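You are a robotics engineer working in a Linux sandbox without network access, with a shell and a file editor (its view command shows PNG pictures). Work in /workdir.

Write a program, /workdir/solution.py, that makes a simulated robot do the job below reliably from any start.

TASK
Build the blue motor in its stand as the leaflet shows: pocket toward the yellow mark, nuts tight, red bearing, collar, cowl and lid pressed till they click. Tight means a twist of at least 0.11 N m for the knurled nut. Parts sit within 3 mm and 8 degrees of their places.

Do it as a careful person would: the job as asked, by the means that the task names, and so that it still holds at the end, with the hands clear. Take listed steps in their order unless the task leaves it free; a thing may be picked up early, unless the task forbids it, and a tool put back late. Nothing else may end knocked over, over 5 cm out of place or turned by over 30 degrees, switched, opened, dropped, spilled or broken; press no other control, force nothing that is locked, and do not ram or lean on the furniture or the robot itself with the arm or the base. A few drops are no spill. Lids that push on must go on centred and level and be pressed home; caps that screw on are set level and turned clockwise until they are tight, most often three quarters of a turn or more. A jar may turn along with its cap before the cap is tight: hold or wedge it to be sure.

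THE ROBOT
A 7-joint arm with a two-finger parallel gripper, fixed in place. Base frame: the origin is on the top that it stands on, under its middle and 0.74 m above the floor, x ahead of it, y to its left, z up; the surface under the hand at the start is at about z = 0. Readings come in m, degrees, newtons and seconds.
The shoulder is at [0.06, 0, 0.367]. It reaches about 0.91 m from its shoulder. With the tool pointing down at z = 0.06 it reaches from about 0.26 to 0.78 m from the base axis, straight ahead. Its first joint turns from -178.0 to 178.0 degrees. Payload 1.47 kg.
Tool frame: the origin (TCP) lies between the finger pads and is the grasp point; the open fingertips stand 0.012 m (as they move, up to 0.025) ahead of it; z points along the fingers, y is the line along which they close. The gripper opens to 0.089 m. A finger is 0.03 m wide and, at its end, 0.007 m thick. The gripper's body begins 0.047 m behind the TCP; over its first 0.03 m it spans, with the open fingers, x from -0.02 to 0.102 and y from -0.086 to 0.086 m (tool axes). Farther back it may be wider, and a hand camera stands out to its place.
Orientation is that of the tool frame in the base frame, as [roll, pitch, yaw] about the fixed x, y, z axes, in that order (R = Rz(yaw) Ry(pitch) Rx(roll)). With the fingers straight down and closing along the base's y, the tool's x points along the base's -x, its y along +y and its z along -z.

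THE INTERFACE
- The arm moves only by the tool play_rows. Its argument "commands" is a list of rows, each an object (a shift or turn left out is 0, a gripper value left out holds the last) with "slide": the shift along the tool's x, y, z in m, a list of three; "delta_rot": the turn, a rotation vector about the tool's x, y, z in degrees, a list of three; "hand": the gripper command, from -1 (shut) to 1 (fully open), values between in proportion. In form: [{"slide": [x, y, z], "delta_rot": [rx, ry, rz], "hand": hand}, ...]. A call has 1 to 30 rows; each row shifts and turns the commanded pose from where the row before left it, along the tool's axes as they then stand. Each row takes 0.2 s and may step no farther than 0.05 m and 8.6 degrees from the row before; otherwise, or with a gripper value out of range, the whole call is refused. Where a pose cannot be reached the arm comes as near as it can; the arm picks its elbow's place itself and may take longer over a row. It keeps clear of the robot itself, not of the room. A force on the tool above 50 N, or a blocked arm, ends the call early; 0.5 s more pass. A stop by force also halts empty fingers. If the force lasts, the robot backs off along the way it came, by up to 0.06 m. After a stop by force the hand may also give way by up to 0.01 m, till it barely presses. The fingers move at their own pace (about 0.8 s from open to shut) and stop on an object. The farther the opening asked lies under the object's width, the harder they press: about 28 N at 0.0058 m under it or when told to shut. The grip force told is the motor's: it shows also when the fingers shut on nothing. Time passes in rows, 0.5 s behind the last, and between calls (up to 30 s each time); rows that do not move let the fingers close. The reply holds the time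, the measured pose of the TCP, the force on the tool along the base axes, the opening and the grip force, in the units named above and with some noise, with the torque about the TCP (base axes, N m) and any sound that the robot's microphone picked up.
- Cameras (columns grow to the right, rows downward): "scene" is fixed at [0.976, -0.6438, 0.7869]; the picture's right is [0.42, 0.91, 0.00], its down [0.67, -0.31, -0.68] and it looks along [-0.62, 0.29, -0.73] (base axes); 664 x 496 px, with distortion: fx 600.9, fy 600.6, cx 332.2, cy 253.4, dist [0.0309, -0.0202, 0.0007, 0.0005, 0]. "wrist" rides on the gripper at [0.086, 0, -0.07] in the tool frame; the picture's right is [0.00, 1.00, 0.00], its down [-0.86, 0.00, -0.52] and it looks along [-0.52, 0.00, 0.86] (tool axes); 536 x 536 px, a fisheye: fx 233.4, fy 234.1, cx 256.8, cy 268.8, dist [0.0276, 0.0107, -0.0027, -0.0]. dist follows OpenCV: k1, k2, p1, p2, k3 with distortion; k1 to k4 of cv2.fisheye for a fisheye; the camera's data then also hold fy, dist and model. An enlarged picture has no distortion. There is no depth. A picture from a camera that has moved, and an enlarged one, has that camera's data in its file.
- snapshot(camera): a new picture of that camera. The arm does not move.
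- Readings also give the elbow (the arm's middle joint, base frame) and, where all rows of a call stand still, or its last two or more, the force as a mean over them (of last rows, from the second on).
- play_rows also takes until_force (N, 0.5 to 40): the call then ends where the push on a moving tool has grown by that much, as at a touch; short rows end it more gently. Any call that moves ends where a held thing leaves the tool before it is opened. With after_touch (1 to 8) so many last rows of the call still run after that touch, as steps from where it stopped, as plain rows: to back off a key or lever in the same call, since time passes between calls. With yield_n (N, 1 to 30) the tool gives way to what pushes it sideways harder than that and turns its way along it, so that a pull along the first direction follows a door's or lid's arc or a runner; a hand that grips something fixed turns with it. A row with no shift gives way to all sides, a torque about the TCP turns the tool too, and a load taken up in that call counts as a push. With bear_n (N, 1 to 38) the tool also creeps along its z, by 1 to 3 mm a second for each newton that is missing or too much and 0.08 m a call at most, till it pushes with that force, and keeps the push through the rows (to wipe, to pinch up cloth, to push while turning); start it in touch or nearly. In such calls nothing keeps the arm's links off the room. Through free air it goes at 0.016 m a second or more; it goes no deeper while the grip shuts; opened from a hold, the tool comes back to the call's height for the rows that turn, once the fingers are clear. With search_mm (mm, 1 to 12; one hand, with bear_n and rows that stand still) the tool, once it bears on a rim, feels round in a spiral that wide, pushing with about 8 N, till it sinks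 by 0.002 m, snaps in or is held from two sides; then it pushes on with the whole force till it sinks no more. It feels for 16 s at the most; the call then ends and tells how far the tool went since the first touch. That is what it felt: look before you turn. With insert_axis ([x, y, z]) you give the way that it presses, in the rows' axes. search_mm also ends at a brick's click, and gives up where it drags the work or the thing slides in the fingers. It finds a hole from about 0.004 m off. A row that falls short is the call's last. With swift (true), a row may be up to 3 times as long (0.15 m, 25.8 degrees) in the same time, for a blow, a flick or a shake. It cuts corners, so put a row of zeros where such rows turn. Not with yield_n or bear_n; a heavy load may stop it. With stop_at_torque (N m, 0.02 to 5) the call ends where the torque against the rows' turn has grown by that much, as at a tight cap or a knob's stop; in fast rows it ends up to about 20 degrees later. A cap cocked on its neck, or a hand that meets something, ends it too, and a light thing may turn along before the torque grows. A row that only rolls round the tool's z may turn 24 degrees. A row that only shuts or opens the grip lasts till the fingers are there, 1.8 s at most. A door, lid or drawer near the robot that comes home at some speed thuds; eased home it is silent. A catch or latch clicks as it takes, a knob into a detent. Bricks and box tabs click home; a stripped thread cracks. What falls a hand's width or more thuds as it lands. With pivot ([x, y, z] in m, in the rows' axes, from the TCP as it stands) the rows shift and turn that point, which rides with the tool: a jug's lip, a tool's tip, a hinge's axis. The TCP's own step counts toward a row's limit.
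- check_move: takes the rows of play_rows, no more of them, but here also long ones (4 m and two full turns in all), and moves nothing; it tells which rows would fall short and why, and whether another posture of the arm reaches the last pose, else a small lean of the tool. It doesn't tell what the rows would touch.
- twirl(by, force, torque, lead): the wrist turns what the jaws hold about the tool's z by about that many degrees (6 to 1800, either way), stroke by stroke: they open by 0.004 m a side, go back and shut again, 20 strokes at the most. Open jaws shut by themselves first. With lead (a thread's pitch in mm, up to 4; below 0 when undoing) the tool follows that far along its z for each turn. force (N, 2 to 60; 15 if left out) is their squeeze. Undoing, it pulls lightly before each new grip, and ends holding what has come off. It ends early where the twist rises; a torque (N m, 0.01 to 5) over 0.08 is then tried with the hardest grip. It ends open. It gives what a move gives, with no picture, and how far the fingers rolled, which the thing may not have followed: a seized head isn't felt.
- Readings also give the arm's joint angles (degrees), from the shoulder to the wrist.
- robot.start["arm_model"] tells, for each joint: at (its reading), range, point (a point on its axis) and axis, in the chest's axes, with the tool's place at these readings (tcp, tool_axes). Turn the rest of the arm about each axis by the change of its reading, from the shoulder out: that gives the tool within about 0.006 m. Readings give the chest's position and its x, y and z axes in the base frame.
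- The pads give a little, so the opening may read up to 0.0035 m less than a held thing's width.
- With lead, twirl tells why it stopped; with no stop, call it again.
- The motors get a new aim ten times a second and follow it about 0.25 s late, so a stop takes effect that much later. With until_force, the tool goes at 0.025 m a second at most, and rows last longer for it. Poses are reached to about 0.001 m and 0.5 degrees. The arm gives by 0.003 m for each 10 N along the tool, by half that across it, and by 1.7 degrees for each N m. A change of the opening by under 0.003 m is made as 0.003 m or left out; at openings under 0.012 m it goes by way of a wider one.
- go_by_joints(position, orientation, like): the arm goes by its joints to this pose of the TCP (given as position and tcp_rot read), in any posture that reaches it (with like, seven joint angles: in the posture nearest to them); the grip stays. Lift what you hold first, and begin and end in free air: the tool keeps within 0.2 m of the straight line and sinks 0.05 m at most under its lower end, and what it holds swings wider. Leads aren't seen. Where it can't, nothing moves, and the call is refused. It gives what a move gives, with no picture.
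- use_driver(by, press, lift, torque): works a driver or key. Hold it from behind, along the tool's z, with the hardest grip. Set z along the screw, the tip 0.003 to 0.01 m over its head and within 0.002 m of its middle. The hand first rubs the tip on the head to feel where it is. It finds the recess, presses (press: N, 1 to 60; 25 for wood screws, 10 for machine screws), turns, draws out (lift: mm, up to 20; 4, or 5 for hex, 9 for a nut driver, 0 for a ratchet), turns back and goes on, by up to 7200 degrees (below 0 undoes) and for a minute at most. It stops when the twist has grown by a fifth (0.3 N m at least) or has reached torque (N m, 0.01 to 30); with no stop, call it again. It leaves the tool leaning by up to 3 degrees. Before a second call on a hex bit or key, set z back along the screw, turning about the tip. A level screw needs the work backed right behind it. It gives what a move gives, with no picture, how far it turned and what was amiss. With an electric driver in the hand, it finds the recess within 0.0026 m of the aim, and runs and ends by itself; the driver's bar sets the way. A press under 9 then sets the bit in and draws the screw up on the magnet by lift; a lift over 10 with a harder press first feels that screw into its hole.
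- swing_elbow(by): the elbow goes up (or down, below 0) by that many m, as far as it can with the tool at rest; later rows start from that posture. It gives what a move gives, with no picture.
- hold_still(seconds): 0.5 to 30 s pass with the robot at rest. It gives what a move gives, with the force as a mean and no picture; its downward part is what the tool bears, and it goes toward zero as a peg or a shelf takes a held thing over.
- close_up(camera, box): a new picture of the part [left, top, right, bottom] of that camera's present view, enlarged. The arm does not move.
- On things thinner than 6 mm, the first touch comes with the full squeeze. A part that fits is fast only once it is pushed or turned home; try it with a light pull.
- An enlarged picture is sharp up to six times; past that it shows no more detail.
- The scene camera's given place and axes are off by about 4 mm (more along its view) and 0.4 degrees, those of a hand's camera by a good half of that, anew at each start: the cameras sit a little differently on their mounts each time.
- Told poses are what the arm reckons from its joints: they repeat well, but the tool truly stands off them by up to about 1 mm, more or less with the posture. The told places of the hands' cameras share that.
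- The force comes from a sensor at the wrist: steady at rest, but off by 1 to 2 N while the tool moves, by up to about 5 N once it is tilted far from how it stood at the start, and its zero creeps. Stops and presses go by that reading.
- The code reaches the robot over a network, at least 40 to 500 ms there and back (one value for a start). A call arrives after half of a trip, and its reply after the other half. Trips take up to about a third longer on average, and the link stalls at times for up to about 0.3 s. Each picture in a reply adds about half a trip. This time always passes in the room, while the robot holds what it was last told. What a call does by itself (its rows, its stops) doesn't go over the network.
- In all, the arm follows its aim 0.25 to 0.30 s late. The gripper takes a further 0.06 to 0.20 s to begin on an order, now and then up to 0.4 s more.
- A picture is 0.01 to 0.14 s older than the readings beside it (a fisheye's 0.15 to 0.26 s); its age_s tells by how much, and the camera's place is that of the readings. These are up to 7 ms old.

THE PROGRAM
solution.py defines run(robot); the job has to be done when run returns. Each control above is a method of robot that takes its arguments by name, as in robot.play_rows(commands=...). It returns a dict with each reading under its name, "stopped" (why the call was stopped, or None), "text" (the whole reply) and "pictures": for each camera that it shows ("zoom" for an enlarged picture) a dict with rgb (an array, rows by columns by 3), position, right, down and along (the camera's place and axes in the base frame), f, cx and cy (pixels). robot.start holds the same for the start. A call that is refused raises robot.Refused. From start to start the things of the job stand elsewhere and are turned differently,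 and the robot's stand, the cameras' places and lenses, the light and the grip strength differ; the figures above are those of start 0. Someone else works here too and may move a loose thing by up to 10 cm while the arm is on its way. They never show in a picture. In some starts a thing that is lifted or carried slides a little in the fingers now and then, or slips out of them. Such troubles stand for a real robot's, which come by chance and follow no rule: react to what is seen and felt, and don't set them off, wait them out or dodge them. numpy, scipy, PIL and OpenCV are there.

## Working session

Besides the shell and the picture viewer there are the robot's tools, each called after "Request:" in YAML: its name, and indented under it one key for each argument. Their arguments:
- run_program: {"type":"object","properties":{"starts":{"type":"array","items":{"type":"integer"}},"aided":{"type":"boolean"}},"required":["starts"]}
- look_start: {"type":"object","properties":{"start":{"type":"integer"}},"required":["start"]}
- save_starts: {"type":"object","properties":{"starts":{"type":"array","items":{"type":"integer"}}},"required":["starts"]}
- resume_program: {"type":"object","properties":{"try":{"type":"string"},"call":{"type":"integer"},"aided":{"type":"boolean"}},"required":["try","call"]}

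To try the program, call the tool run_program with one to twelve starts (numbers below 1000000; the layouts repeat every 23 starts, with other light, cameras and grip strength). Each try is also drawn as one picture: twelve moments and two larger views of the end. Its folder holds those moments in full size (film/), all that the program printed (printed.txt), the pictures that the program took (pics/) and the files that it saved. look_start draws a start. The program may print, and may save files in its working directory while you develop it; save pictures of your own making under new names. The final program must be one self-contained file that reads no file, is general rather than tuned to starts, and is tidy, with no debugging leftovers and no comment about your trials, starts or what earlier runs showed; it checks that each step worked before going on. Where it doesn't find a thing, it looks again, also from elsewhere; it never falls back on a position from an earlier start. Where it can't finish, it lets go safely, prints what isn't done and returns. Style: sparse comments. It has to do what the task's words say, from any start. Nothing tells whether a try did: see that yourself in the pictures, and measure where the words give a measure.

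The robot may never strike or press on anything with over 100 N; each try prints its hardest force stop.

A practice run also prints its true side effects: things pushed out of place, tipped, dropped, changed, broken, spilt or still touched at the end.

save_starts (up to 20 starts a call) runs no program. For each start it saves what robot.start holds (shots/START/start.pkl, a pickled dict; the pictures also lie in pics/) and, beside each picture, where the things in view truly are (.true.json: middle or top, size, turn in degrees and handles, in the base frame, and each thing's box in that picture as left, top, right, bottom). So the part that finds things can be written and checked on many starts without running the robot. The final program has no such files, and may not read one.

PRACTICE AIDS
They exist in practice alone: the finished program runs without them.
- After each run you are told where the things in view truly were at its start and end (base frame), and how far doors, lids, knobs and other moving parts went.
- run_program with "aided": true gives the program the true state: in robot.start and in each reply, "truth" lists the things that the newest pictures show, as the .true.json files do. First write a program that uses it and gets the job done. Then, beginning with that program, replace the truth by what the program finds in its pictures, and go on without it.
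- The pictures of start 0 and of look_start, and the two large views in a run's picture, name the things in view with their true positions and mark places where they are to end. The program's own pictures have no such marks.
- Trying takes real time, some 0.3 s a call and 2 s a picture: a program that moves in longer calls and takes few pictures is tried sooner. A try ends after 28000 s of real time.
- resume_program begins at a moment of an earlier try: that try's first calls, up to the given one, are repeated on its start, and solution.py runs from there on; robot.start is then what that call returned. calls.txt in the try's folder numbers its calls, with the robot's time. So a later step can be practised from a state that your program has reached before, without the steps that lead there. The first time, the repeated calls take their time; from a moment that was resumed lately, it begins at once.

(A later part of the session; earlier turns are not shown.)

```bash
cd /workdir && cat src/a_head.py src/d_arm.py src/e_parts.py; cat stress.py; cat lg.sh; cat mk.sh
```

```text
"""Builds the capacitor motor of the leaflet in its stand.

Lengths are in metres and angles in degrees, except in the part drawings, which are in millimetres.
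"""
import re
from contextlib import suppress
from dataclasses import dataclass, field, replace
from functools import cache
from itertools import product

import cv2
import numpy as np
from scipy.optimize import least_squares
from scipy.spatial.transform import Rotation

MM = 0.001
UP = np.array([0.0, 0.0, 1.0])


class Trouble(Exception):
    pass


class Blocked(Trouble):
    pass


class Slipped(Trouble):
    pass


def turn(axis, degrees):
    c, s = np.cos(np.radians(degrees)), np.sin(np.radians(degrees))
    i, j = {"x": (1, 2), "y": (2, 0), "z": (0, 1)}[axis]
    m = np.eye(3)
    m[i, i] = m[j, j] = c
    m[i, j], m[j, i] = -s, s
    return m


def wrap(degrees, period=360.0):
    return (degrees + period / 2) % period - period / 2


def ramp(x, low, high):
    return np.clip((x - low) / (high - low), 0, 1)


def toward(degrees):
    return np.array([np.cos(np.radians(degrees)), np.sin(np.radians(degrees)), 0.0])


def bearing(v):
    return float(np.degrees(np.arctan2(v[1], v[0])))


def at_height(p, z):
    return np.array([p[0], p[1], z], float)


def apart(a, b):
    return float(np.hypot(a[0] - b[0], a[1] - b[1]))
SHOULDER = np.array([0.06, 0.0, 0.367])
JAW_SPAN, WRIST = 0.0888, 0.247
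FLIP = np.diag([1.0, -1.0, -1.0])


def azimuth(p):
    return bearing(np.asarray(p)[:2] - SHOULDER[:2])


def tip_reach(opening):
    """How far the fingertips stand ahead of the TCP: they swing on 55 mm links."""
    return np.sqrt(0.055 ** 2 - (opening / 2 - 0.009) ** 2) - 0.030


@dataclass
class Pose:
    """The TCP at p, the camera's side toward heading, the fingers tilted toward heading."""
    p: np.ndarray
    heading: float
    tilt: float = 0.0

    @staticmethod
    def of(p, axes):
        return Pose(p, bearing(axes[:, 1]) + 90, np.degrees(np.arctan2(axes[2, 0], -axes[2, 2])))

    @property
    def axes(self):
        return turn("z", self.heading) @ FLIP @ turn("y", self.tilt)

    @property
    def roll(self):
        """About the angle of the last joint."""
        return wrap(self.heading - azimuth(self.p))

    def shifted(self, by):
        return Pose(self.p + by, self.heading, self.tilt)

    def at(self, z):
        return Pose(at_height(self.p, z), self.heading, self.tilt)

    def way_to(self, goal, step=0.04):
        """Poses on the way to goal; long ways bend round the base, and the last joint never passes its end."""
        length = np.linalg.norm(goal.p - self.p)
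        swing = azimuth(goal.p) - azimuth(self.p)
        spin = swing + goal.roll - self.roll
        n = int(max(length * 1.1 / step, np.hypot(spin, goal.tilt - self.tilt) / 8)) + 1
        poses = []
        for t in np.arange(1, n + 1) / n:
            p = self.p + t * (goal.p - self.p)
            if abs(swing) > 15:
                r = (1 - t) * apart(self.p, SHOULDER) + t * apart(goal.p, SHOULDER)
                p = at_height(SHOULDER + r * toward(azimuth(self.p) + t * swing), p[2])
            poses.append(Pose(p, self.heading + t * spin, self.tilt + t * (goal.tilt - self.tilt)))
        return poses


class Arm:
    def __init__(self, robot):
        self.robot = robot
        self.clicked = False
        self.holding = 0.0
        self.note(robot.start, lost_aim=True)

    def note(self, reply, lost_aim=False):
        self.reply = reply
        self.p = np.array(reply["position"])
        self.axes = Rotation.from_euler("xyz", reply["tcp_rot"], degrees=True).as_matrix()
        self.opening = reply["grip_width"]
        self.clicked |= bool(re.search("heard:.*(snap|click)", reply["text"]))
        self.stopped = reply["stopped"] or "out of reach" * ("out of reach" in reply["text"])
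        if lost_aim or self.stopped:
            self.aim = (self.p, self.axes)
        if self.holding and ("left the tool" in self.stopped or self.opening < self.holding - 0.004):
            raise Slipped("a part slipped out of the fingers")
        return reply

    @property
    def pose(self):
        return Pose.of(self.p, self.axes)

    def rows(self, poses, most_turn=8.5):
        (p, axes), rows = self.aim, []
        for pose in poses:
            twist = Rotation.from_matrix(axes.T @ pose.axes).as_rotvec(degrees=True)
            n = int(np.linalg.norm(twist) / most_turn) + 1
            for _ in range(n):
                rows.append({"slide": (axes.T @ (pose.p - p) / n).tolist(), "delta_rot": (twist / n).tolist()})
                axes = axes @ Rotation.from_rotvec(twist / n, degrees=True).as_matrix()
            p, axes = pose.p, pose.axes
        return rows

    def follow(self, poses, **options):
        rows = self.rows(poses)
        self.aim = (poses[-1].p, poses[-1].axes)
        for first in range(0, len(rows), 30):
            self.note(self.robot.play_rows(commands=rows[first:first + 30], **options))
            if "left the tool" in self.stopped:  # the empty fingers have let go of what they touched
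                return self.follow(poses[np.argmin([np.linalg.norm(pose.p - self.p) for pose in poses]):], **options)
            if self.stopped:
                return False
        return True

    def way(self, goals, step):
        poses = [Pose.of(*self.aim)]
        for goal in goals:
            poses += poses[-1].way_to(goal, step)
        return poses[1:]

    def move(self, *goals, step=0.04, **options):
        return self.follow(self.way(goals, step), **options)

    def can_reach(self, *goals):
        poses = self.way(goals, 0.04)
        rows = self.rows(poses[::-1 - len(poses) // 30][::-1], most_turn=90)
        return "would fall short" not in self.robot.check_move(commands=rows)

    @property
    def tips(self):
        return self.p + tip_reach(self.opening) * self.axes[:, 2]

    def settle(self):
        """In free air the reading tells where the robot's own aim lies, to within its steps."""
        p, axes = self.aim
        twist = Rotation.from_matrix(axes.T @ self.axes).as_rotvec()
        shift = self.p - p
        self.aim = (p + shift * (1.0 if np.linalg.norm(shift) > 1.2 * MM else 0.3),
                    axes @ Rotation.from_rotvec(twist * (1.0 if np.linalg.norm(twist) > 0.012 else 0.3)).as_matrix())

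    def rest(self, seconds=0.5):
        return self.note(self.robot.hold_still(seconds=seconds))

    def elbow_out(self):
        outward = toward(azimuth(self.p - WRIST * self.axes[:, 2]))
        return float(np.cross(outward, np.array(self.reply["elbow"]) - SHOULDER)[2])

    def raise_elbow(self):
        if abs(self.elbow_out()) > 0.05:
            self.note(self.robot.swing_elbow(by=0.2), lost_aim=True)

    def go_by_joints(self, goal):
        """To goal, in the posture that has the elbow up."""
        orientation = Rotation.from_matrix(goal.axes).as_euler("xyz", degrees=True)
        like = [azimuth(goal.p), 0, 0, 120, 0, 60, -goal.roll]
        with suppress(self.robot.Refused):
            reply = self.robot.go_by_joints(position=goal.p.tolist(), orientation=orientation.tolist(), like=like)
            self.note(reply, lost_aim=True)

    def grip(self, opening):
        return self.note(self.robot.play_rows(commands=[{"hand": float(np.clip(2 * opening / JAW_SPAN - 1, -1, 1))}]))

    def bear(self, force, seconds, **options):
        """Pushes straight down with that force."""
        rows = [{"slide": [0, 0, 0]}] * round(seconds / 0.2)
        return self.note(self.robot.play_rows(commands=rows, bear_n=force, **options), lost_aim=True)

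    def twirl(self, **options):
        return self.note(self.robot.twirl(**options), lost_aim=True)

    def unwind(self):
        """Turns the last joint back to its middle."""
        for _ in range(4):
            self.raise_elbow()
            self.follow([Pose(self.aim[0], self.pose.heading + np.clip(self.reply["joint angles"][6], -45, 45))])
def post(radius, top, x=0.0, y=0.0, half=0.0):
    """Solids are rows of x, y, yaw, half sides, corner radius and top."""
    return np.array([x * MM, y * MM, 0, half * MM, half * MM, radius * MM, top * MM])


def placed_solids(solids, p, yaw):
    solids = np.array(solids)
    solids[:, :2] = solids[:, :2] @ turn("z", yaw)[:2, :2].T + p[:2]
    return solids + [0, 0, yaw, 0, 0, 0, p[2]]


@dataclass(eq=False)
class Kind:
    """A part's drawing. It is gripped across width, with the fingertips tips above its foot.

    Where it matters, the hand's heading is the part's turn plus across, give or take whole periods.
    The drawing of a part that has fallen over names its upright kind.
    """
    name: str
    radius: float
    height: float
    width: float
    tips: float
    edges: list
    solids: list = None
    period: float = 0.0
    across: float = 0.0
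    upright: "Kind" = None

    def __post_init__(self):
        self.solids = self.solids or [post(self.radius, self.height)]
        sizes = np.array([self.radius, self.height, self.width, self.tips])
        self.radius, self.height, self.width, self.tips = sizes * MM
        self.grip = (self.tips + self.height) / 2
        self.edges = np.vstack(self.edges)
        self.family = self.upright or self


def lying(kind, profile, marks=()):
    """A round part on its side, its foot toward its turn. profile gives its radius from one height to another."""
    half, thick = kind.height / MM / 2, max(r for _, _, r in profile)
    grip = next(r for low, high, r in profile if low < half < high)
    foot, head = profile[0][2], profile[-1][2]
    edges = [side(half, -0.8 * r, 0.8 * r, thick, NOT_GREEN, (a,)) for r, a in ((foot, 0), (head, 180))]
    solids = []
    for low, high, r in profile:
        for s in (-1, 1):
            edges.append(side(r, s * (half - low - 1), s * (half - high + 1), thick, NOT_GREEN, (180 + 90 * s,)))
        solids.append(np.array([half - (low + high) / 2, 0, 0, (high - low) / 2, r, 0, thick + r]) * MM)
    return Kind(kind.name, np.hypot(half, foot), 2 * thick, 2 * grip, 1, [*edges, *marks], solids, 360, upright=kind)


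def upturned(kind, edges):
    return Kind(kind.name, kind.radius / MM, kind.height / MM, kind.width / MM, 1, edges, upright=kind)


ROD = 26.5
POCKET_OUT = 49.5
DRIVE = Kind("drive end shield", 45, 79, 80, 58,
             [circle(7.6, 4, DARK), circle(14.7, 12.2, ANY), side(31.85, -20, 20, 9, LIGHT)],
             [post(0, 12, half=32), *(post(5, 79, *c) for c in corners(ROD))], period=90, across=45)
RED_BEARING = Kind("red bearing", 13, 8, 26, 2,
                   [circle(10.63, 8, RED), circle(7.14, 8, less(RED)), circle(5.22, 8, DARK)])
STATOR = Kind("stator", 64, 50, 62, 34,
              [circle(31, 50, BLUE), circle(28.6, 50, DARK), circle(17.2, 38.3, DARK),
               circle(13.1, 31, DARK, y=-POCKET_OUT), circle(15.1, 31, ANY, y=-POCKET_OUT)],
              [post(31.5, 50), post(15, 31, y=-POCKET_OUT)], period=90)
ROTOR = Kind("rotor", 16.5, 128, 8, 88, [circle(15.0, 78.5, LIGHT), circle(1.4, 128, LIGHT, count=24)],
             [post(16.5, 80), post(5, 128)])
SPACER = Kind("spacer", 7.5, 7, 15, 1.5, [circle(7.25, 6.5, ANY), circle(4.5, 6.5, DARK)])
GREEN_BEARING = Kind("green bearing", 11, 7, 22, 1.5,
                     [circle(8.8, 7, GREEN), circle(6.07, 7, less(GREEN)), circle(4.17, 7, DARK)])
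SHIELD = Kind("fan end shield", 45, 17, 64, 3.5,
              [circle(5.13, 17, DARK), side(31.85, -28, 28, 10.7, LIGHT),
               *(circle(3.6, 10.7, DARK, *c, 30) for c in corners(ROD))],
              [post(0, 11, half=32), post(26, 14), post(13, 17)], period=90)
NUT = Kind("knurled nut", 8, 14, 15.9, 6, [circle(7.4, 14, BRASS), circle(2.7, 14, DARK)])
FAN = Kind("fan", 22.5, 12.5, 44, 1, [circle(3.2, 12.4, DARK), circle(22.5, 1.7, LIGHT)])
COLLAR = Kind("collar", 7.5, 8, 14.8, 2, [circle(7.5, 7.5, WARM), circle(3.18, 7.5, DARK)])
COWL = Kind("cowl", 28.5, 36, 57, 20, [*(circle(r, 36.3, LIGHT) for r in (11.6, 16.6, 21.5)),
                                        *(circle(r, 36.3, DARK) for r in (14.3, 19.3, 24.3))])
CAPACITOR = Kind("capacitor", 13, 44, 22, 32, [circle(8, 44.2, LIGHT), circle(11, 41.3, YELLOW)])
LID = Kind("lid", 15, 18, 30, 7, [circle(14, 18, ANY), circle(15, 17, ANY)])
KINDS = (DRIVE, RED_BEARING, STATOR, ROTOR, SPACER, GREEN_BEARING, SHIELD, NUT, FAN, COLLAR, COWL, CAPACITOR, LID)
LYING_ROTOR = lying(ROTOR, [(0, 42, 4.3), (42, 48, 5.7), (48, 80, 16.5), (80, 106, 3.4), (106, 128, 2.6)])
LYING_NUT = lying(NUT, [(0, 3.3, 5.9), (3.3, 14, 7.95)],
                  [side(3.7, s * 6.5, s * 7.5, 8, NOT_GREEN, (0, 0)) for s in (-1, 1)])
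LYING_SPACER, LYING_COLLAR = lying(SPACER, [(0, 7, 7.5)]), lying(COLLAR, [(0, 8, 7.4)])
LYING_FAN, LYING_LID = lying(FAN, [(0, 12.5, 22.2)]), lying(LID, [(0, 18, 15)])
LYING_CAPACITOR = lying(CAPACITOR, [(0, 41, 11), (42, 44, 8.5)], [side(15.5, -7, 7, 21, YELLOW, (0, 0, 0))])
UPTURNED = {NUT: upturned(NUT, [circle(7.7, 10.7, BRASS), circle(3.8, 14, DARK)]),
            FAN: upturned(FAN, [circle(3.2, 12.5, DARK), circle(22.5, 12.5, LIGHT)]),
            LID: upturned(LID, [circle(15, 18, NOT_GREEN), circle(12.95, 18, DARK)])}
ON_ITS_SIDE = {UPTURNED[kind.upright]: kind for kind in (LYING_NUT, LYING_FAN, LYING_LID)}
TWINS = {NUT: COLLAR, COLLAR: NUT}  # alike in glare; the fingers tell them apart
MOTOR = Kind("motor", 64, 145, 0, 0, [circle(1, 0, ANY)],
             [post(3, 120, half=32), post(29, 146), post(15, 100, y=-POCKET_OUT)])
REST = Kind("rotor rest", 56, 48, 80, 0, [side(29.8, -25, 25, 48, WARM), circle(7.4, 48, DARK)],
            [post(0, 8, half=40), post(0, 49, half=30)], period=90)
STAND = Kind("stand", 93, 49, 0, 0,
             [circle(12, 40, DARK), side(39.85, -14, 14, 40, WARM), side(65.7, -45, 45, 5.2, BLUE),
              *(circle(5, 10, LIGHT, *c, 24) for c in corners(56))],
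             [post(0, 6, half=66), post(0, 49, half=40), *(post(6, 11, *c) for c in corners(56))], period=360)
SHAFT_TIP = Kind("shaft", 4, 138, 0, 0, [circle(1.4, 138, LIGHT, count=24)])
POCKET = Kind("pocket", 15, 31, 30, 25, [circle(13.1, 31, DARK), circle(15.1, 31, ANY)])
PLATE = 0.006
ROBOT_SOLIDS = np.array([[0, 0.047, 0, 0.137, 0.173, 0, 0.1], [*SHOULDER[:2], 0, 0, 0, 0.065, 0.42]])


@dataclass(eq=False)
class Part:
    """A part with the middle of its foot at p.

    One that was dropped may rest on another thing. Then lean is its rotation vector, and p lies under its grip.
    """
    kind: Kind
    p: np.ndarray
    yaw: float = 0.0
    sure: float = 1.0
    lean: tuple = ()
    dropped: bool = False
    doubts: int = 0
    misses: list = field(default_factory=list)

    @property
    def trust(self):
        return self.sure - 0.2 * self.doubts

    @property
    def axes(self):
        tipped = Rotation.from_rotvec([*self.lean, 0], degrees=True).as_matrix() if self.lean else np.eye(3)
        return tipped @ turn("z", self.yaw)

    @property
    def under_foot(self):
        return at_height(self.p - self.kind.grip * self.axes[:, 2], self.p[2])

    def lay(self, edges):
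        axes = self.axes
        return placed(edges, self.under_foot + min(self.kind.radius, 0.036) * np.hypot(*axes[:2, 2]) * UP, axes)

    @property
    def edges(self):
        return self.lay(self.kind.edges)

    @property
    def solids(self):
        return placed_solids(self.kind.solids, self.p, self.yaw)

    @property
    def footprint(self):
        cells = Grid(self.p, 0.07, 0.07, 0.004, self.yaw).points(self.p[2] + MM).reshape(-1, 3)
        return cells[solid_distance(self.solids, cells) < 0.002]


def best_place(view, part, span, cell, turns=(0,)):
    """The part, shifted and turned to where its edges stand out most."""
    shifts = Grid(part.p, span, span, cell).points(part.p[2]).reshape(-1, 1, 3)
    best = (-np.inf, part)
    for yaw in part.yaw + np.array(turns if part.kind.period else (0,)):
        trial = np.repeat(placed(part.kind.edges[::2], 0, turn("z", yaw))[None], len(shifts), 0)
        trial[..., :3] += shifts
        strength = edge_strength(view, trial, 0.7 * cell)
        if strength.max() > best[0]:
            best = (strength.max(), Part(part.kind, shifts[strength.argmax(), 0], yaw))
    return best[1]


def fit_place(views, part):
    """The part where its drawing lies on the pictures' edges; sure is the share that does."""
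    def scene(x):
        grown = np.hstack([edges[:, :3] + 0.5 * MM * np.tanh(2 * x[4]) * edges[:, 3:6], edges[:, 3:]])
        return [(view, Part(part.kind, x[:3] * MM, x[3], lean=tuple(x[5:])).lay(grown)) for view in views]

    edges = part.kind.edges
    prior = np.r_[0, 0, 0.3 if len(views) > 1 else 100, 0.05 if part.kind.period else 100, 1, [0.02] * len(part.lean)]
    x, quality = fit_edges(scene, np.r_[part.p / MM, part.yaw, 0, part.lean], prior=prior)
    return Part(part.kind, at_height(x * MM, part.p[2]), x[3], quality, tuple(x[5:]))


def fit_leaning(view, flat):
    """The part as it rests on some other thing, where that fits the picture clearly better than flat."""
    tipped = [replace(flat, lean=tuple(angle * toward(a)[:2])) for angle in (8, 18) for a in range(0, 360, 45)]
    fits = (fit_place([view], replace(part, p=2 * part.p - part.under_foot)) for part in tipped)
    best = max(fits, key=lambda part: part.sure)
    return best if 4 < np.hypot(*best.lean) < 40 and best.sure > flat.sure + 0.15 else flat

RNG=None; ARMED=False
_carry=Bench.carry
def carry(s,*a,**k):
    global RNG,ARMED
    RNG=RNG or np.random.default_rng(int(s.stand[0]*1e7))
    ARMED=RNG.random()<0.12
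    try: _carry(s,*a,**k)
    finally: ARMED=False
Bench.carry=carry
_follow=Arm.follow
def follow(s,poses,**o):
    if not ARMED: return _follow(s,poses,**o)
    h=JOB.held; ok=[k for k,p in enumerate(poses) if 2<k<len(poses)-4 and apart(p.p+p.axes@h.foot,JOB.stand)>0.062+0.5*h.kind.radius]
    if not ok: return _follow(s,poses,**o)
    k=RNG.choice(ok); cut=max(0,k-6)
    if cut: _follow(s,poses[:cut])
    n=len(s.rows(poses[cut:k])); rows=s.rows(poses[cut:k+3]); rows[n-1]['hand']=float(min(1,2*(s.opening+0.008)/JAW_SPAN-1))
    s.holding=0; s.note(s.robot.play_rows(commands=rows),lost_aim=True); s.rest(1.0)
    s.move(s.pose.shifted(0.09*UP)); s.grip(0)
    raise Slipped('test')
Arm.follow=follow
_insert=Job.insert
def insert(s,place,heading,seat):
    if RNG.random()<0.2:
        a=s.arm; z=RNG.uniform(seat.entry*MM+0.003,s.foot[2])
        s.align(s.holding_at(at_height(place,s.foot[2]),heading))
        a.move(s.holding_at(at_height(place,z),heading),step=0.005,until_force=8)
        log('TROUBLE test drop at seat',s.held.kind.name,'%.0f mm over entry'%(z*1000-seat.entry))
        h=a.holding; a.holding=0; a.grip(min(a.opening+0.006,JAW_SPAN)); a.rest(0.5); a.grip(0)
        raise Slipped('test')
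    return _insert(s,place,heading,seat)
Job.insert=insert
#!/bin/bash
# lg.sh run start [pattern]
grep -E "${3:-.}" runs/$(printf %03d $1)_start$2/log.txt | grep -v "swing_elbow\|twirl\|changed by as much" | sed 's/; the commanded.*//; s/ extra: \[\]//; s/  */ /g' | cut -c1-${W:-170}
#!/bin/bash
cd /workdir
python3 - "$@" <<'P'
import glob,sys
s='\n\n'.join(open(f).read() for f in sorted(glob.glob('src/[a-y]_*.py')))
for f in sys.argv[1:]: s+=open(f).read()
open('solution.py','w').write(s); compile(s,'s','exec')
P
```

```bash
cd /workdir && cat src/i_bench.py
```

```text
CARRY = 0.025
TALL = (DRIVE, STATOR, ROTOR, COWL, CAPACITOR)


@dataclass
class Held:
    """A part in the hand: its foot in the tool frame, and its turn against the hand's heading."""
    kind: Kind
    foot: np.ndarray
    yaw: float
    grasp: Grasp


class Bench:
    """Knows what stands where, and picks up and sets down loose parts."""

    def __init__(self, robot):
        self.arm = Arm(robot)
        self.eye = Eye(self.arm)
        self.loose, self.built = [], []
        self.held = None
        self.fallen = set()

    def wanted(self, kind):
        if kind.upright:
            return self.wanted(kind.upright) * (kind.upright in self.fallen)
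        return (4 if kind is NUT else 1) - sum(part.kind is kind for part in [*self.built, self.held] if part)

    def known(self, kind):
        """The surest sightings of a kind, as many as are still wanted."""
        parts = [part for part in self.loose if kind in (part.kind, part.kind.family) and part.sure]
        return sorted(parts, key=lambda part: -part.trust)[:self.wanted(kind)]

    def standing(self):
        return [part for part in self.loose
                if part in self.known(part.kind) or part.sure > 0.55 and self.wanted(part.kind)]

    def room(self, *without):
        return self.fixed.plus(part for part in self.standing() + self.built if part not in without)

    def go(self, *goals, step=0.04):
        """Moves through free air, in stages: the elbow drifts aside, fastest with the arm folded or the hand aslant."""
        way = self.arm.way(goals, step)
        while way:
            drift = [6 * step + ramp(stretch(pose), 0.28, 0.16) + ramp(pose.tilt, 10, 40) for pose in way]
            n = np.searchsorted(np.cumsum(drift), 2.7) + 1
            stage, way = way[:n], way[n:]
            if not self.arm.follow(stage):
                raise Blocked(f"the arm was stopped: {self.arm.stopped}")
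            if way:
                self.arm.raise_elbow()
        self.arm.settle()

    def way_over(self, goal):
        return self.arm.pose.at(max(TRAVEL, self.arm.p[2])), goal.at(max(TRAVEL, goal.p[2]))

    def untangle(self):
        """Takes the arm back to its plain posture."""
        az = azimuth(self.arm.p)
        free = Pose(at_height(SHOULDER + 0.42 * toward(az), 0.33), az)
        with suppress(Blocked):
            self.go(*self.way_over(free))
        if self.arm.p[2] > TRAVEL - 0.01:
            self.arm.go_by_joints(free)

    def travel(self, goal):
        """Up, across and down to goal, with an empty hand."""
        if np.abs(self.arm.reply["joint angles"])[[2, 4]].max() > 80:
            self.untangle()
        self.go(*self.way_over(goal))
        self.arm.raise_elbow()
        if goal.p[2] < TRAVEL:
            self.go(goal)

    def spots(self, half_y, cell):
        """Places on the bench that the hand reaches well."""
        spots = Grid(self.stand, 0.33, half_y, cell, self.yaw).points(0).reshape(-1, 3)
        radius = np.linalg.norm(spots[:, :2] - SHOULDER[:2], axis=1)
        return spots[(radius > 0.27) & (radius < 0.66) & (np.linalg.norm(spots - self.stand, axis=1) > 0.11)]

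    def detour(self, goal, room):
        """A pose on the way to goal that keeps the held part over bare bench, above all where it rises or sinks."""
        start, held = self.arm.pose, self.held

        def hazard(poses):
            feet = np.array([pose.p + pose.axes @ held.foot for pose in poses]) * [1, 1, 0]
            gaps = [room.distance(feet + z * UP) - min(held.kind.radius, 0.045) for z in (MM, 0.04)]
            return ramp(np.array(gaps), 0.01, -0.005).sum(0).mean()

        def cost(via):
            legs = sum(apart(end.p, via.p) * (1 + 8 * (end.p + end.axes @ held.foot)[2])
                       * (0.25 + hazard(end.way_to(via.at(end.p[2]), 0.02))) for end in (start, goal))
            return legs + 2 * abs(goal.p[2] - start.p[2]) * hazard([via])

        roll, tilt = (start.roll + goal.roll) / 2, (start.tilt + goal.tilt) / 2
        vias = [Pose(at_height(p, start.p[2]), azimuth(p) + roll, tilt) for p in self.spots(0.15, 0.03)]
        vias = [via for via in vias if reachable(via, 0.19) and reachable(via.at(max(goal.p[2], start.p[2]) + 0.05))
                and apart(start.p, via.p) + apart(via.p, goal.p) < apart(start.p, goal.p) + 0.2]
        return min([start, goal.at(start.p[2]), *vias], key=cost)

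    def carry(self, goal, slack=0.0):
        """Takes the held part to goal, no higher than what stands in the way asks for."""
        arm, held, room = self.arm, self.held, self.room()
        disc = Grid([0, 0], 0.07, 0.07, 0.005).points(0).reshape(-1, 3)
        disc = disc[np.linalg.norm(disc, axis=1) <= held.kind.radius]
        load = held.foot + np.vstack([disc, np.linspace(0, held.kind.height * UP, 12)]) @ goal.axes
        heights = -(goal.axes @ held.foot)[2] + np.arange(CARRY, 0.17, 0.01)

        def lowest(pose):
            clear = (z for z in heights if room.clearance(pose.at(z), arm.opening, arm.opening, load) > 0.014)
            return next(clear, heights[-1])

        via = self.detour(goal, room)
        out, on = [arm.pose, *arm.pose.way_to(via, 0.015)], [via, *via.way_to(goal.at(via.p[2]), 0.015)]
        z = [max(lowest(pose), arm.p[2]) for pose in out] + [max(lowest(pose), goal.p[2]) for pose in on]
        z = np.minimum(np.maximum.accumulate(z), np.maximum.accumulate(z[::-1])[::-1]) + slack
        way = out + on
        steps = [pose.at(max(z[k:k + 2])) for k in range(len(way) - 1) for pose in way[k:k + 2]]
        self.go(*steps, goal.shifted(slack * UP), step=0.017)

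    def align(self, goal):
        """Takes out what a long move has left over."""
        for _ in range(3):
            if np.linalg.norm(self.arm.p - goal.p) > 0.6 * MM or abs(wrap(self.arm.pose.heading - goal.heading)) > 0.6:
                self.go(goal)

    def find_stand(self):
        arm, eye = self.arm, self.eye
        grid = Grid([0.45, 0], 0.5, 0.75, 2 * MM)
        found = [c for picture in arm.robot.start["pictures"].values()
                 for c in stand_candidates(View(picture, colour_gain(picture["rgb"])), grid)]
        guesses = [xy for _, xy in sorted(found, key=lambda c: -c[0]) if 0.25 < apart(xy, SHOULDER) < 0.7]
        for guess in guesses + [SHOULDER + 0.42 * toward(a) for a in (0, -35, 35)]:
            az = azimuth(guess)
            top = eye.above(at_height(SHOULDER + max(apart(guess, SHOULDER), 0.38) * toward(az), 0), az, 0.36)
            arm.move(arm.pose.at(0.4))
            arm.go_by_joints(top.at(0.4))
            self.go(top)
            arm.rest()
            eye.gain = colour_gain(eye.wide().picture["rgb"])
            view = eye.look(at_height(guess, 0.04)[None], 0.19)
            for _, xy in stand_candidates(view, Grid(guess, 0.15, 0.15, MM)):
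                yaw, share = mark_yaw(view, at_height(xy, 0))
                if share > 0.25 and self.measure_stand(at_height(xy, 0), yaw):
                    return
        raise Trouble("the stand was not found")

    def measure_stand(self, middle, yaw):
        arm, eye, az = self.arm, self.eye, azimuth(middle)
        shots = []
        for roll, over in ((-100, True), (-100, False), (0, False), (0, True), (100, True), (100, False)):
            self.go(eye.above(middle, az + roll, 0.175) if over else Pose(at_height(middle, 0.175), az + roll))
            arm.raise_elbow()
            arm.rest()
            shots.append((eye.look(at_height(middle, 0.02)[None], 0.088), arm.axes, eye.off_hand()))
        stand, mount, bias = calibrate(shots, Part(STAND, middle, yaw))
        if stand.sure > 0.5:
            self.stand, self.yaw, eye.mount, eye.bias = stand.p, stand.yaw, mount, bias
        return stand.sure > 0.5

    def sweep(self, middle, half_x, half_y, roll=0):
        az, r = azimuth(middle), np.clip(apart(middle, SHOULDER) - 0.04, 0.33, 0.64)
        self.travel(Pose(at_height(SHOULDER + r * toward(az), 0.33), az + roll))
        self.arm.rest()
        view = self.eye.sweep(middle, half_x, half_y, self.yaw)
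        return view, Grid(middle, half_x + 0.04, half_y + 0.03, MM, self.yaw)

    def survey(self):
        sweeps = [self.sweep(self.stand + x * toward(self.yaw), 0.16, 0.235) for x in (-0.26, 0.02, 0.3)]
        self.top = stitched([sweeps[k][0] for k in (0, 2, 1)], Grid(self.stand, 0.5, 0.32, MM, self.yaw))
        leaflet, yaw, share = find_leaflet(self.top, self.stand, self.yaw)
        if share < 0.4:
            raise Trouble("the leaflet was not found")
        self.fixed = Room(np.vstack([ROBOT_SOLIDS, Part(STAND, self.stand, self.yaw).solids]), leaflet, yaw)
        for sweep in sweeps:
            self.chart(*sweep)
        for kind in LOOKS:
            self.search(kind, self.wanted(kind))

    def spot(self, view, grid, kinds=LOOKS):
        kinds = [kind for kind in kinds if self.wanted(kind)]
        return spot_parts(view, grid, kinds, self.fixed, self.built, self.fallen)

    def chart(self, view, grid, kinds=LOOKS):
        """Enters what a view shows. Of two sightings in one place the surer one stays, unless one part fell there."""
        self.loose = [part for part in self.loose if self.wanted(part.kind)]
        for part in self.spot(view, grid, kinds):
            rivals = [old for old in self.loose
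                      if (old.kind.family is part.kind.family or not (part.dropped or old.dropped))
                      and apart(old.p, part.p) < 0.4 * (old.kind.width + part.kind.width) + 0.002]
            same = [old for old in rivals
                    if old.kind in (part.kind, UPTURNED.get(part.kind)) and apart(old.p, part.p) < 0.004]
            if same:
                same[0].sure = max(same[0].sure, part.sure)
            elif all(old.trust < part.sure for old in rivals):
                surer = self.fixed.plus(self.built + [old for old in self.standing() if old.trust > part.sure])
                if part.dropped or surer.distance(part.p[None] + MM * UP)[0] > 0:
                    part.doubts += bool(part.kind in TALL or part.kind.upright) and in_line(view, part, surer)
                    self.loose = [old for old in self.loose if old not in rivals] + [part]

    def search(self, kind, count=1, near=None):
        """Looks over the bench, from ever new places, till that many of a kind are known."""
        lines = ((-0.26, 0.02, 0.3), 0.1, 0), ((-0.26, 0.02, 0.3), -0.12, 0), ((-0.38, -0.12, 0.16, 0.4), 0.0, 70)
        spots = [(self.stand + turn("z", self.yaw) @ [x, y, 0], roll) for xs, y, roll in lines for x in xs]
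        if near is not None:
            spots = [(near, 0), *sorted(spots, key=lambda spot: apart(spot[0], near) + spot[1])]
        for middle, roll in spots:
            if sum(part.trust > 0.3 for part in self.known(kind)) < count:
                self.chart(*self.sweep(middle, 0.14, 0.14, roll))

    def viewpoint(self, p):
        az, r = azimuth(p), apart(p, SHOULDER)
        if r > 0.33:
            return Pose(at_height(SHOULDER + np.clip(r - 0.085, 0.3, 0.68) * toward(az), TRAVEL), az)
        aside = -60 if toward(az + 90) @ toward(self.yaw + 90) > 0 else 60
        return Pose(at_height(SHOULDER + 0.29 * toward(az), TRAVEL), az + aside)

    def look_at(self, part, spare):
        self.arm.rest()
        return self.eye.look(part.edges, spare)

    def measure(self, part):
        """Looks at a part and its neighbours from above and corrects its place; one that is not there is struck off."""
        self.travel(self.viewpoint(part.p))
        view = self.look_at(part, 0.015)
        seen = sight(view, part.kind, part.under_foot, part.dropped)
        there = seen.sure > max(0.3, (0.55 if part.kind.upright else 0.4) - 0.1 * part.doubts * part.dropped)
        if there:
            part.kind, part.p, part.yaw, part.lean = seen.kind, seen.p, seen.yaw, seen.lean
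            part.sure = part.sure if seen.sure > 0.6 else min(part.sure, seen.sure)
        else:
            part.sure, part.doubts = 0.0, part.doubts + 1
        self.chart(self.eye.look(part.p[None], 0.085), Grid(part.p, 0.11, 0.11, MM))
        half_x, half_y = np.abs(part.p - self.stand)[:2] / 2 + 0.15
        self.chart(self.eye.wide(), Grid((part.p + self.stand) / 2, half_x, half_y, 2 * MM), TALL)
        return view if there and part in self.loose else None

    def lift(self, part, grasp, first_view=None):
        """Grips a part; False if it has moved, is out of reach or was missed."""
        arm, kind = self.arm, part.kind
        over = grasp.pose.shifted((kind.height - kind.tips + 0.03) * UP)
        if not arm.can_reach(*self.way_over(over), grasp.pose):
            part.misses.append((grasp.pose, np.inf))
            return False
        part.misses.append((grasp.pose, 2))
        self.travel(over)
        arm.grip(grasp.opening)
        seen = part
        if not kind.upright:
            view = self.look_at(part, 0.008)
            if fit_place([view], part).sure < 0.25:
                part.doubts += 1
                return False
            seen = fit_place([first_view, view], part)
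        pose = grasp.following(part, seen)
        part.p, part.yaw = seen.p, seen.yaw
        self.align(pose.at(over.p[2]))
        if not arm.move(pose, step=0.003, until_force=8):
            if arm.p[2] > pose.p[2] + 1.5 * MM:
                return False
            self.go(arm.pose.shifted(MM * UP))
        arm.grip(0)
        arm.rest()
        if abs(arm.opening - grasp.width) > (0.75 if kind.family in TWINS else 4.5) * MM:
            part.doubts += 1
            if kind in TWINS and abs(arm.opening - TWINS[kind].width) < 0.5 * MM:
                part.kind, part.sure, part.doubts = TWINS[kind], 1.0, 0
            arm.grip(grasp.opening)
            return False
        yaw = part.yaw - arm.pose.heading
        squared = wrap(yaw, 90) if kind is SHIELD else 0.0
        self.held = Held(kind, (part.p - arm.p) @ arm.axes * [1, 0, 1], yaw - squared, grasp)
        arm.holding = arm.opening
        self.loose.remove(part)
        return True

    def holding_at(self, foot, heading):
        """The pose that brings the held part's foot to this place."""
        tilt = self.held.grasp.pose.tilt
        return Pose(foot - Pose(foot, heading, tilt).axes @ self.held.foot, heading, tilt)

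    @property
    def foot(self):
        return self.arm.p + self.arm.axes @ self.held.foot

    def let_go(self, gap=0.008):
        arm, held = self.arm, self.held
        part = Part(held.kind, self.foot, arm.pose.heading + held.yaw)
        self.held, arm.holding = None, 0.0
        arm.grip(held.grasp.width + gap)
        self.go(arm.pose.shifted((held.kind.height - held.kind.tips + 0.012) * UP), step=0.01)
        return part

    def is_bare(self, part):
        return colours(self.top.sample(self.top.project(part.footprint)[None]))["white"].mean() < 0.03

    def free_spots(self, part, grasp):
        """Bare places near a part where this grasp can set it down and a plain one can take it up later."""
        kind = part.kind
        room = self.room(part).plus([Part(MOTOR, self.stand, self.yaw)])
        spots = self.spots(0.12 if kind is ROTOR else 0.18, 0.015)
        gap = np.minimum(room.distance(spots + MM * UP) - min(kind.radius, 0.04), 0.035)
        spots, cost = spots[gap > 0.006], (np.linalg.norm(spots - part.p, axis=1) - 15 * gap)[gap > 0.006]
        for spare, twists in ((0.014, (0,)), (0.01, (-30, 30, -60, 60, -90, 90)), (0.005, (0, -45, 45, -90, 90))):
            for spot, twist in product(spots[np.argsort(cost)], twists):
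                spin = azimuth(spot) - azimuth(part.p) + twist
                there = Part(kind, spot, part.yaw + spin)
                pose = grasp.following(part, there)
                over = pose.shifted(0.002 * UP)
                if reachable(pose, 0.19) and room.distance(there.footprint).min() > spare and self.is_bare(there) \
                        and self.room(part).clearance(over, grasp.width, grasp.opening) > spare / 2 \
                        and plan_grasp(there, room, True, self.suits(there), spare / 2):
                    yield spot, pose.heading

    def suits(self, part):
        """The stator has to be held so that the last joint can turn its pocket to the mark."""
        spin = self.yaw - part.yaw - azimuth(self.stand)
        return lambda heading: part.kind is not STATOR or abs(wrap(heading + spin)) < MAX_ROLL

    def set_down(self, slack=0.0):
        """Puts the held part, whose height in the hand is known to within slack, on a free spot."""
        arm, held = self.arm, self.held
        part = Part(held.kind, self.foot, arm.pose.heading + held.yaw)
        grasp = replace(held.grasp, pose=self.holding_at(self.foot, arm.pose.heading))
        for spot, heading in self.free_spots(part, grasp):
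            over = self.holding_at(spot + 0.012 * UP, heading)
            if arm.can_reach(arm.pose.shifted(0.03 * UP), over):
                self.carry(over, slack)
                arm.move(over.shifted(-(0.013 + slack) * UP), step=0.0012, until_force=3)
                self.loose.append(self.let_go())
                self.loose[-1].p[2] = 0
                return
        raise Trouble(f"there is no room to set the {held.kind.name} down")

    def set_upright(self):
        """Gives the fallen part in the hand a quarter turn and lets it down; an upturned one needs two."""
        arm, held = self.arm, self.held
        kind = ON_ITS_SIDE.get(held.kind, held.kind.upright)
        pose = replace(arm.pose, tilt=held.grasp.pose.tilt - np.copysign(90, held.grasp.pose.tilt))
        foot = pose.axes @ (held.foot + held.kind.height / 2 * UP @ arm.axes) - kind.height / 2 * UP
        foot[2] = min(foot[2], (hand_points(held.grasp.width, held.grasp.opening) @ pose.axes[2]).min() - 2.5 * MM)
        self.held = Held(kind, foot @ pose.axes, 180.0 * (pose.tilt > 0), replace(held.grasp, pose=pose))
        self.set_down()
        part = self.loose[-1]
        part.dropped = True
        grasp = kind.upright and plan_grasp(part, self.room(part), True)
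        if grasp and self.lift(part, grasp):
            self.set_upright()

    def fetch(self, part, view=None):
        """Brings a part to a free spot."""
        view = view or self.measure(part)
        grasp = view and plan_grasp(part, self.room(part), False)
        if grasp and next(self.free_spots(part, grasp), None) and self.lift(part, grasp, view):
            self.set_down(0.015 * part.dropped)

    def easiest_to_move(self, part, extra=()):
        """A part that no plain grasp can take, or a neighbour that hems it in."""
        def cost(other):
            grasp = plan_grasp(other, self.room(other), False)
            if grasp is None or other is part:
                return grasp.cost if grasp else np.inf
            room = self.room(part, other).plus(extra)
            return grasp.cost + (2 if plan_grasp(part, room, True, self.suits(part), 0.003) else
                                 15 if plan_grasp(part, room, False) else 30 + 100 * apart(part.p, other.p))

        own = cost(part)
        near = [other for other in self.standing() if other.kind is not REST and apart(other.p, part.p) < 0.16]
        return part if own < 4 else min(near, key=cost)

    def choose(self, kind, near):
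        """A part of this kind. One that is not found may lie on its side or have been taken for its twin."""
        self.search(kind, near=near)
        if not self.known(kind):
            self.fallen.add(kind)
            self.search(kind, near=near)
        if not self.known(kind):
            twins = [part for part in self.loose if part.kind is TWINS.get(kind) and part.sure]
            if not twins:
                raise Trouble(f"the {kind.name} was not found")
            twin = min(twins, key=lambda part: part.trust)
            twin.kind, twin.sure = kind, 1.0
        return min(self.known(kind), key=lambda part: (len(part.misses), apart(part.p, self.stand)))

    def take(self, kind):
        last = None
        for attempt in range(16):
            if attempt == 4:
                self.fallen.add(kind)
            part = self.choose(kind, last)
            last, view = part.p, self.measure(part)
            if view is None:
                continue
            grasp = None if part.lean else plan_grasp(part, self.room(part), True, self.suits(part))
            if grasp is None:
                other = self.easiest_to_move(part)
                part.doubts += part.sure < 0.6
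                self.fetch(other, view if other is part else None)
            elif self.lift(part, grasp, view):
                if part.kind is kind:
                    return
                self.set_upright()
        raise Trouble(f"the {kind.name} could not be picked up")

    def hemmed_in(self):
        """Parts that the grown motor would keep the hand from taking at their turn."""
        motor = self.fixed.plus([Part(MOTOR, self.stand, self.yaw)])
        for k, kind in enumerate(KINDS[1:], 1):
            for part in self.known(kind):
                room = motor.plus(other for other in self.standing()
                                  if other is not part and other.kind not in KINDS[:k])
                if not (plan_grasp(part, room, True, self.suits(part), 0.003) if apart(part.p, self.stand) < 0.16
                        else plan_grasp(part, motor, False, margin=0.005)):
                    yield part

    def clear_stand(self):
        for _ in range(10):
            part = min(self.hemmed_in(), key=lambda part: len(part.misses), default=None)
            if part is None:
                return
            self.fetch(self.easiest_to_move(part, [Part(MOTOR, self.stand, self.yaw)]))

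    def free_hand(self):
        """Rises clear after a slip. The fingers may have shut on another thing, or the part hangs by a rod or rim."""
        arm = self.arm
        self.held, arm.holding = None, 0.0
        arm.rest(1.5)
        for gap in (0.008, 0.03, 0.06):
            if arm.opening > 0.002:
                arm.move(arm.pose.at(0.03), step=0.003, until_force=4)
                arm.grip(arm.opening + gap)
            self.go(arm.pose.at(max(arm.p[2] + 0.01, TRAVEL)), step=0.02)
            arm.grip(0)
            if arm.opening < 0.002:
                return

    def start_over(self, trouble):
        """After a slip or a stop: frees the hand and looks for what has fallen."""
        if isinstance(trouble, Slipped):
            lost = at_height(self.foot, 0)
            self.fallen.add(self.held.kind.family)
            self.free_hand()
            self.chart(*self.sweep(lost, 0.14, 0.14))
        elif trouble and self.held:
            self.arm.raise_elbow()
            self.set_down()
        elif trouble:
            self.untangle()

    def withdraw(self):
        """Puts down what the hand still holds and takes the hand clear."""
        with suppress(Trouble):
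            if self.held:
                self.set_down()
        self.arm.holding = 0.0
        if self.held:
            self.arm.move(self.arm.pose.shifted(-self.foot[2] * UP), step=0.003, until_force=3)
            self.let_go()
        self.go(self.arm.pose.at(0.3))
```

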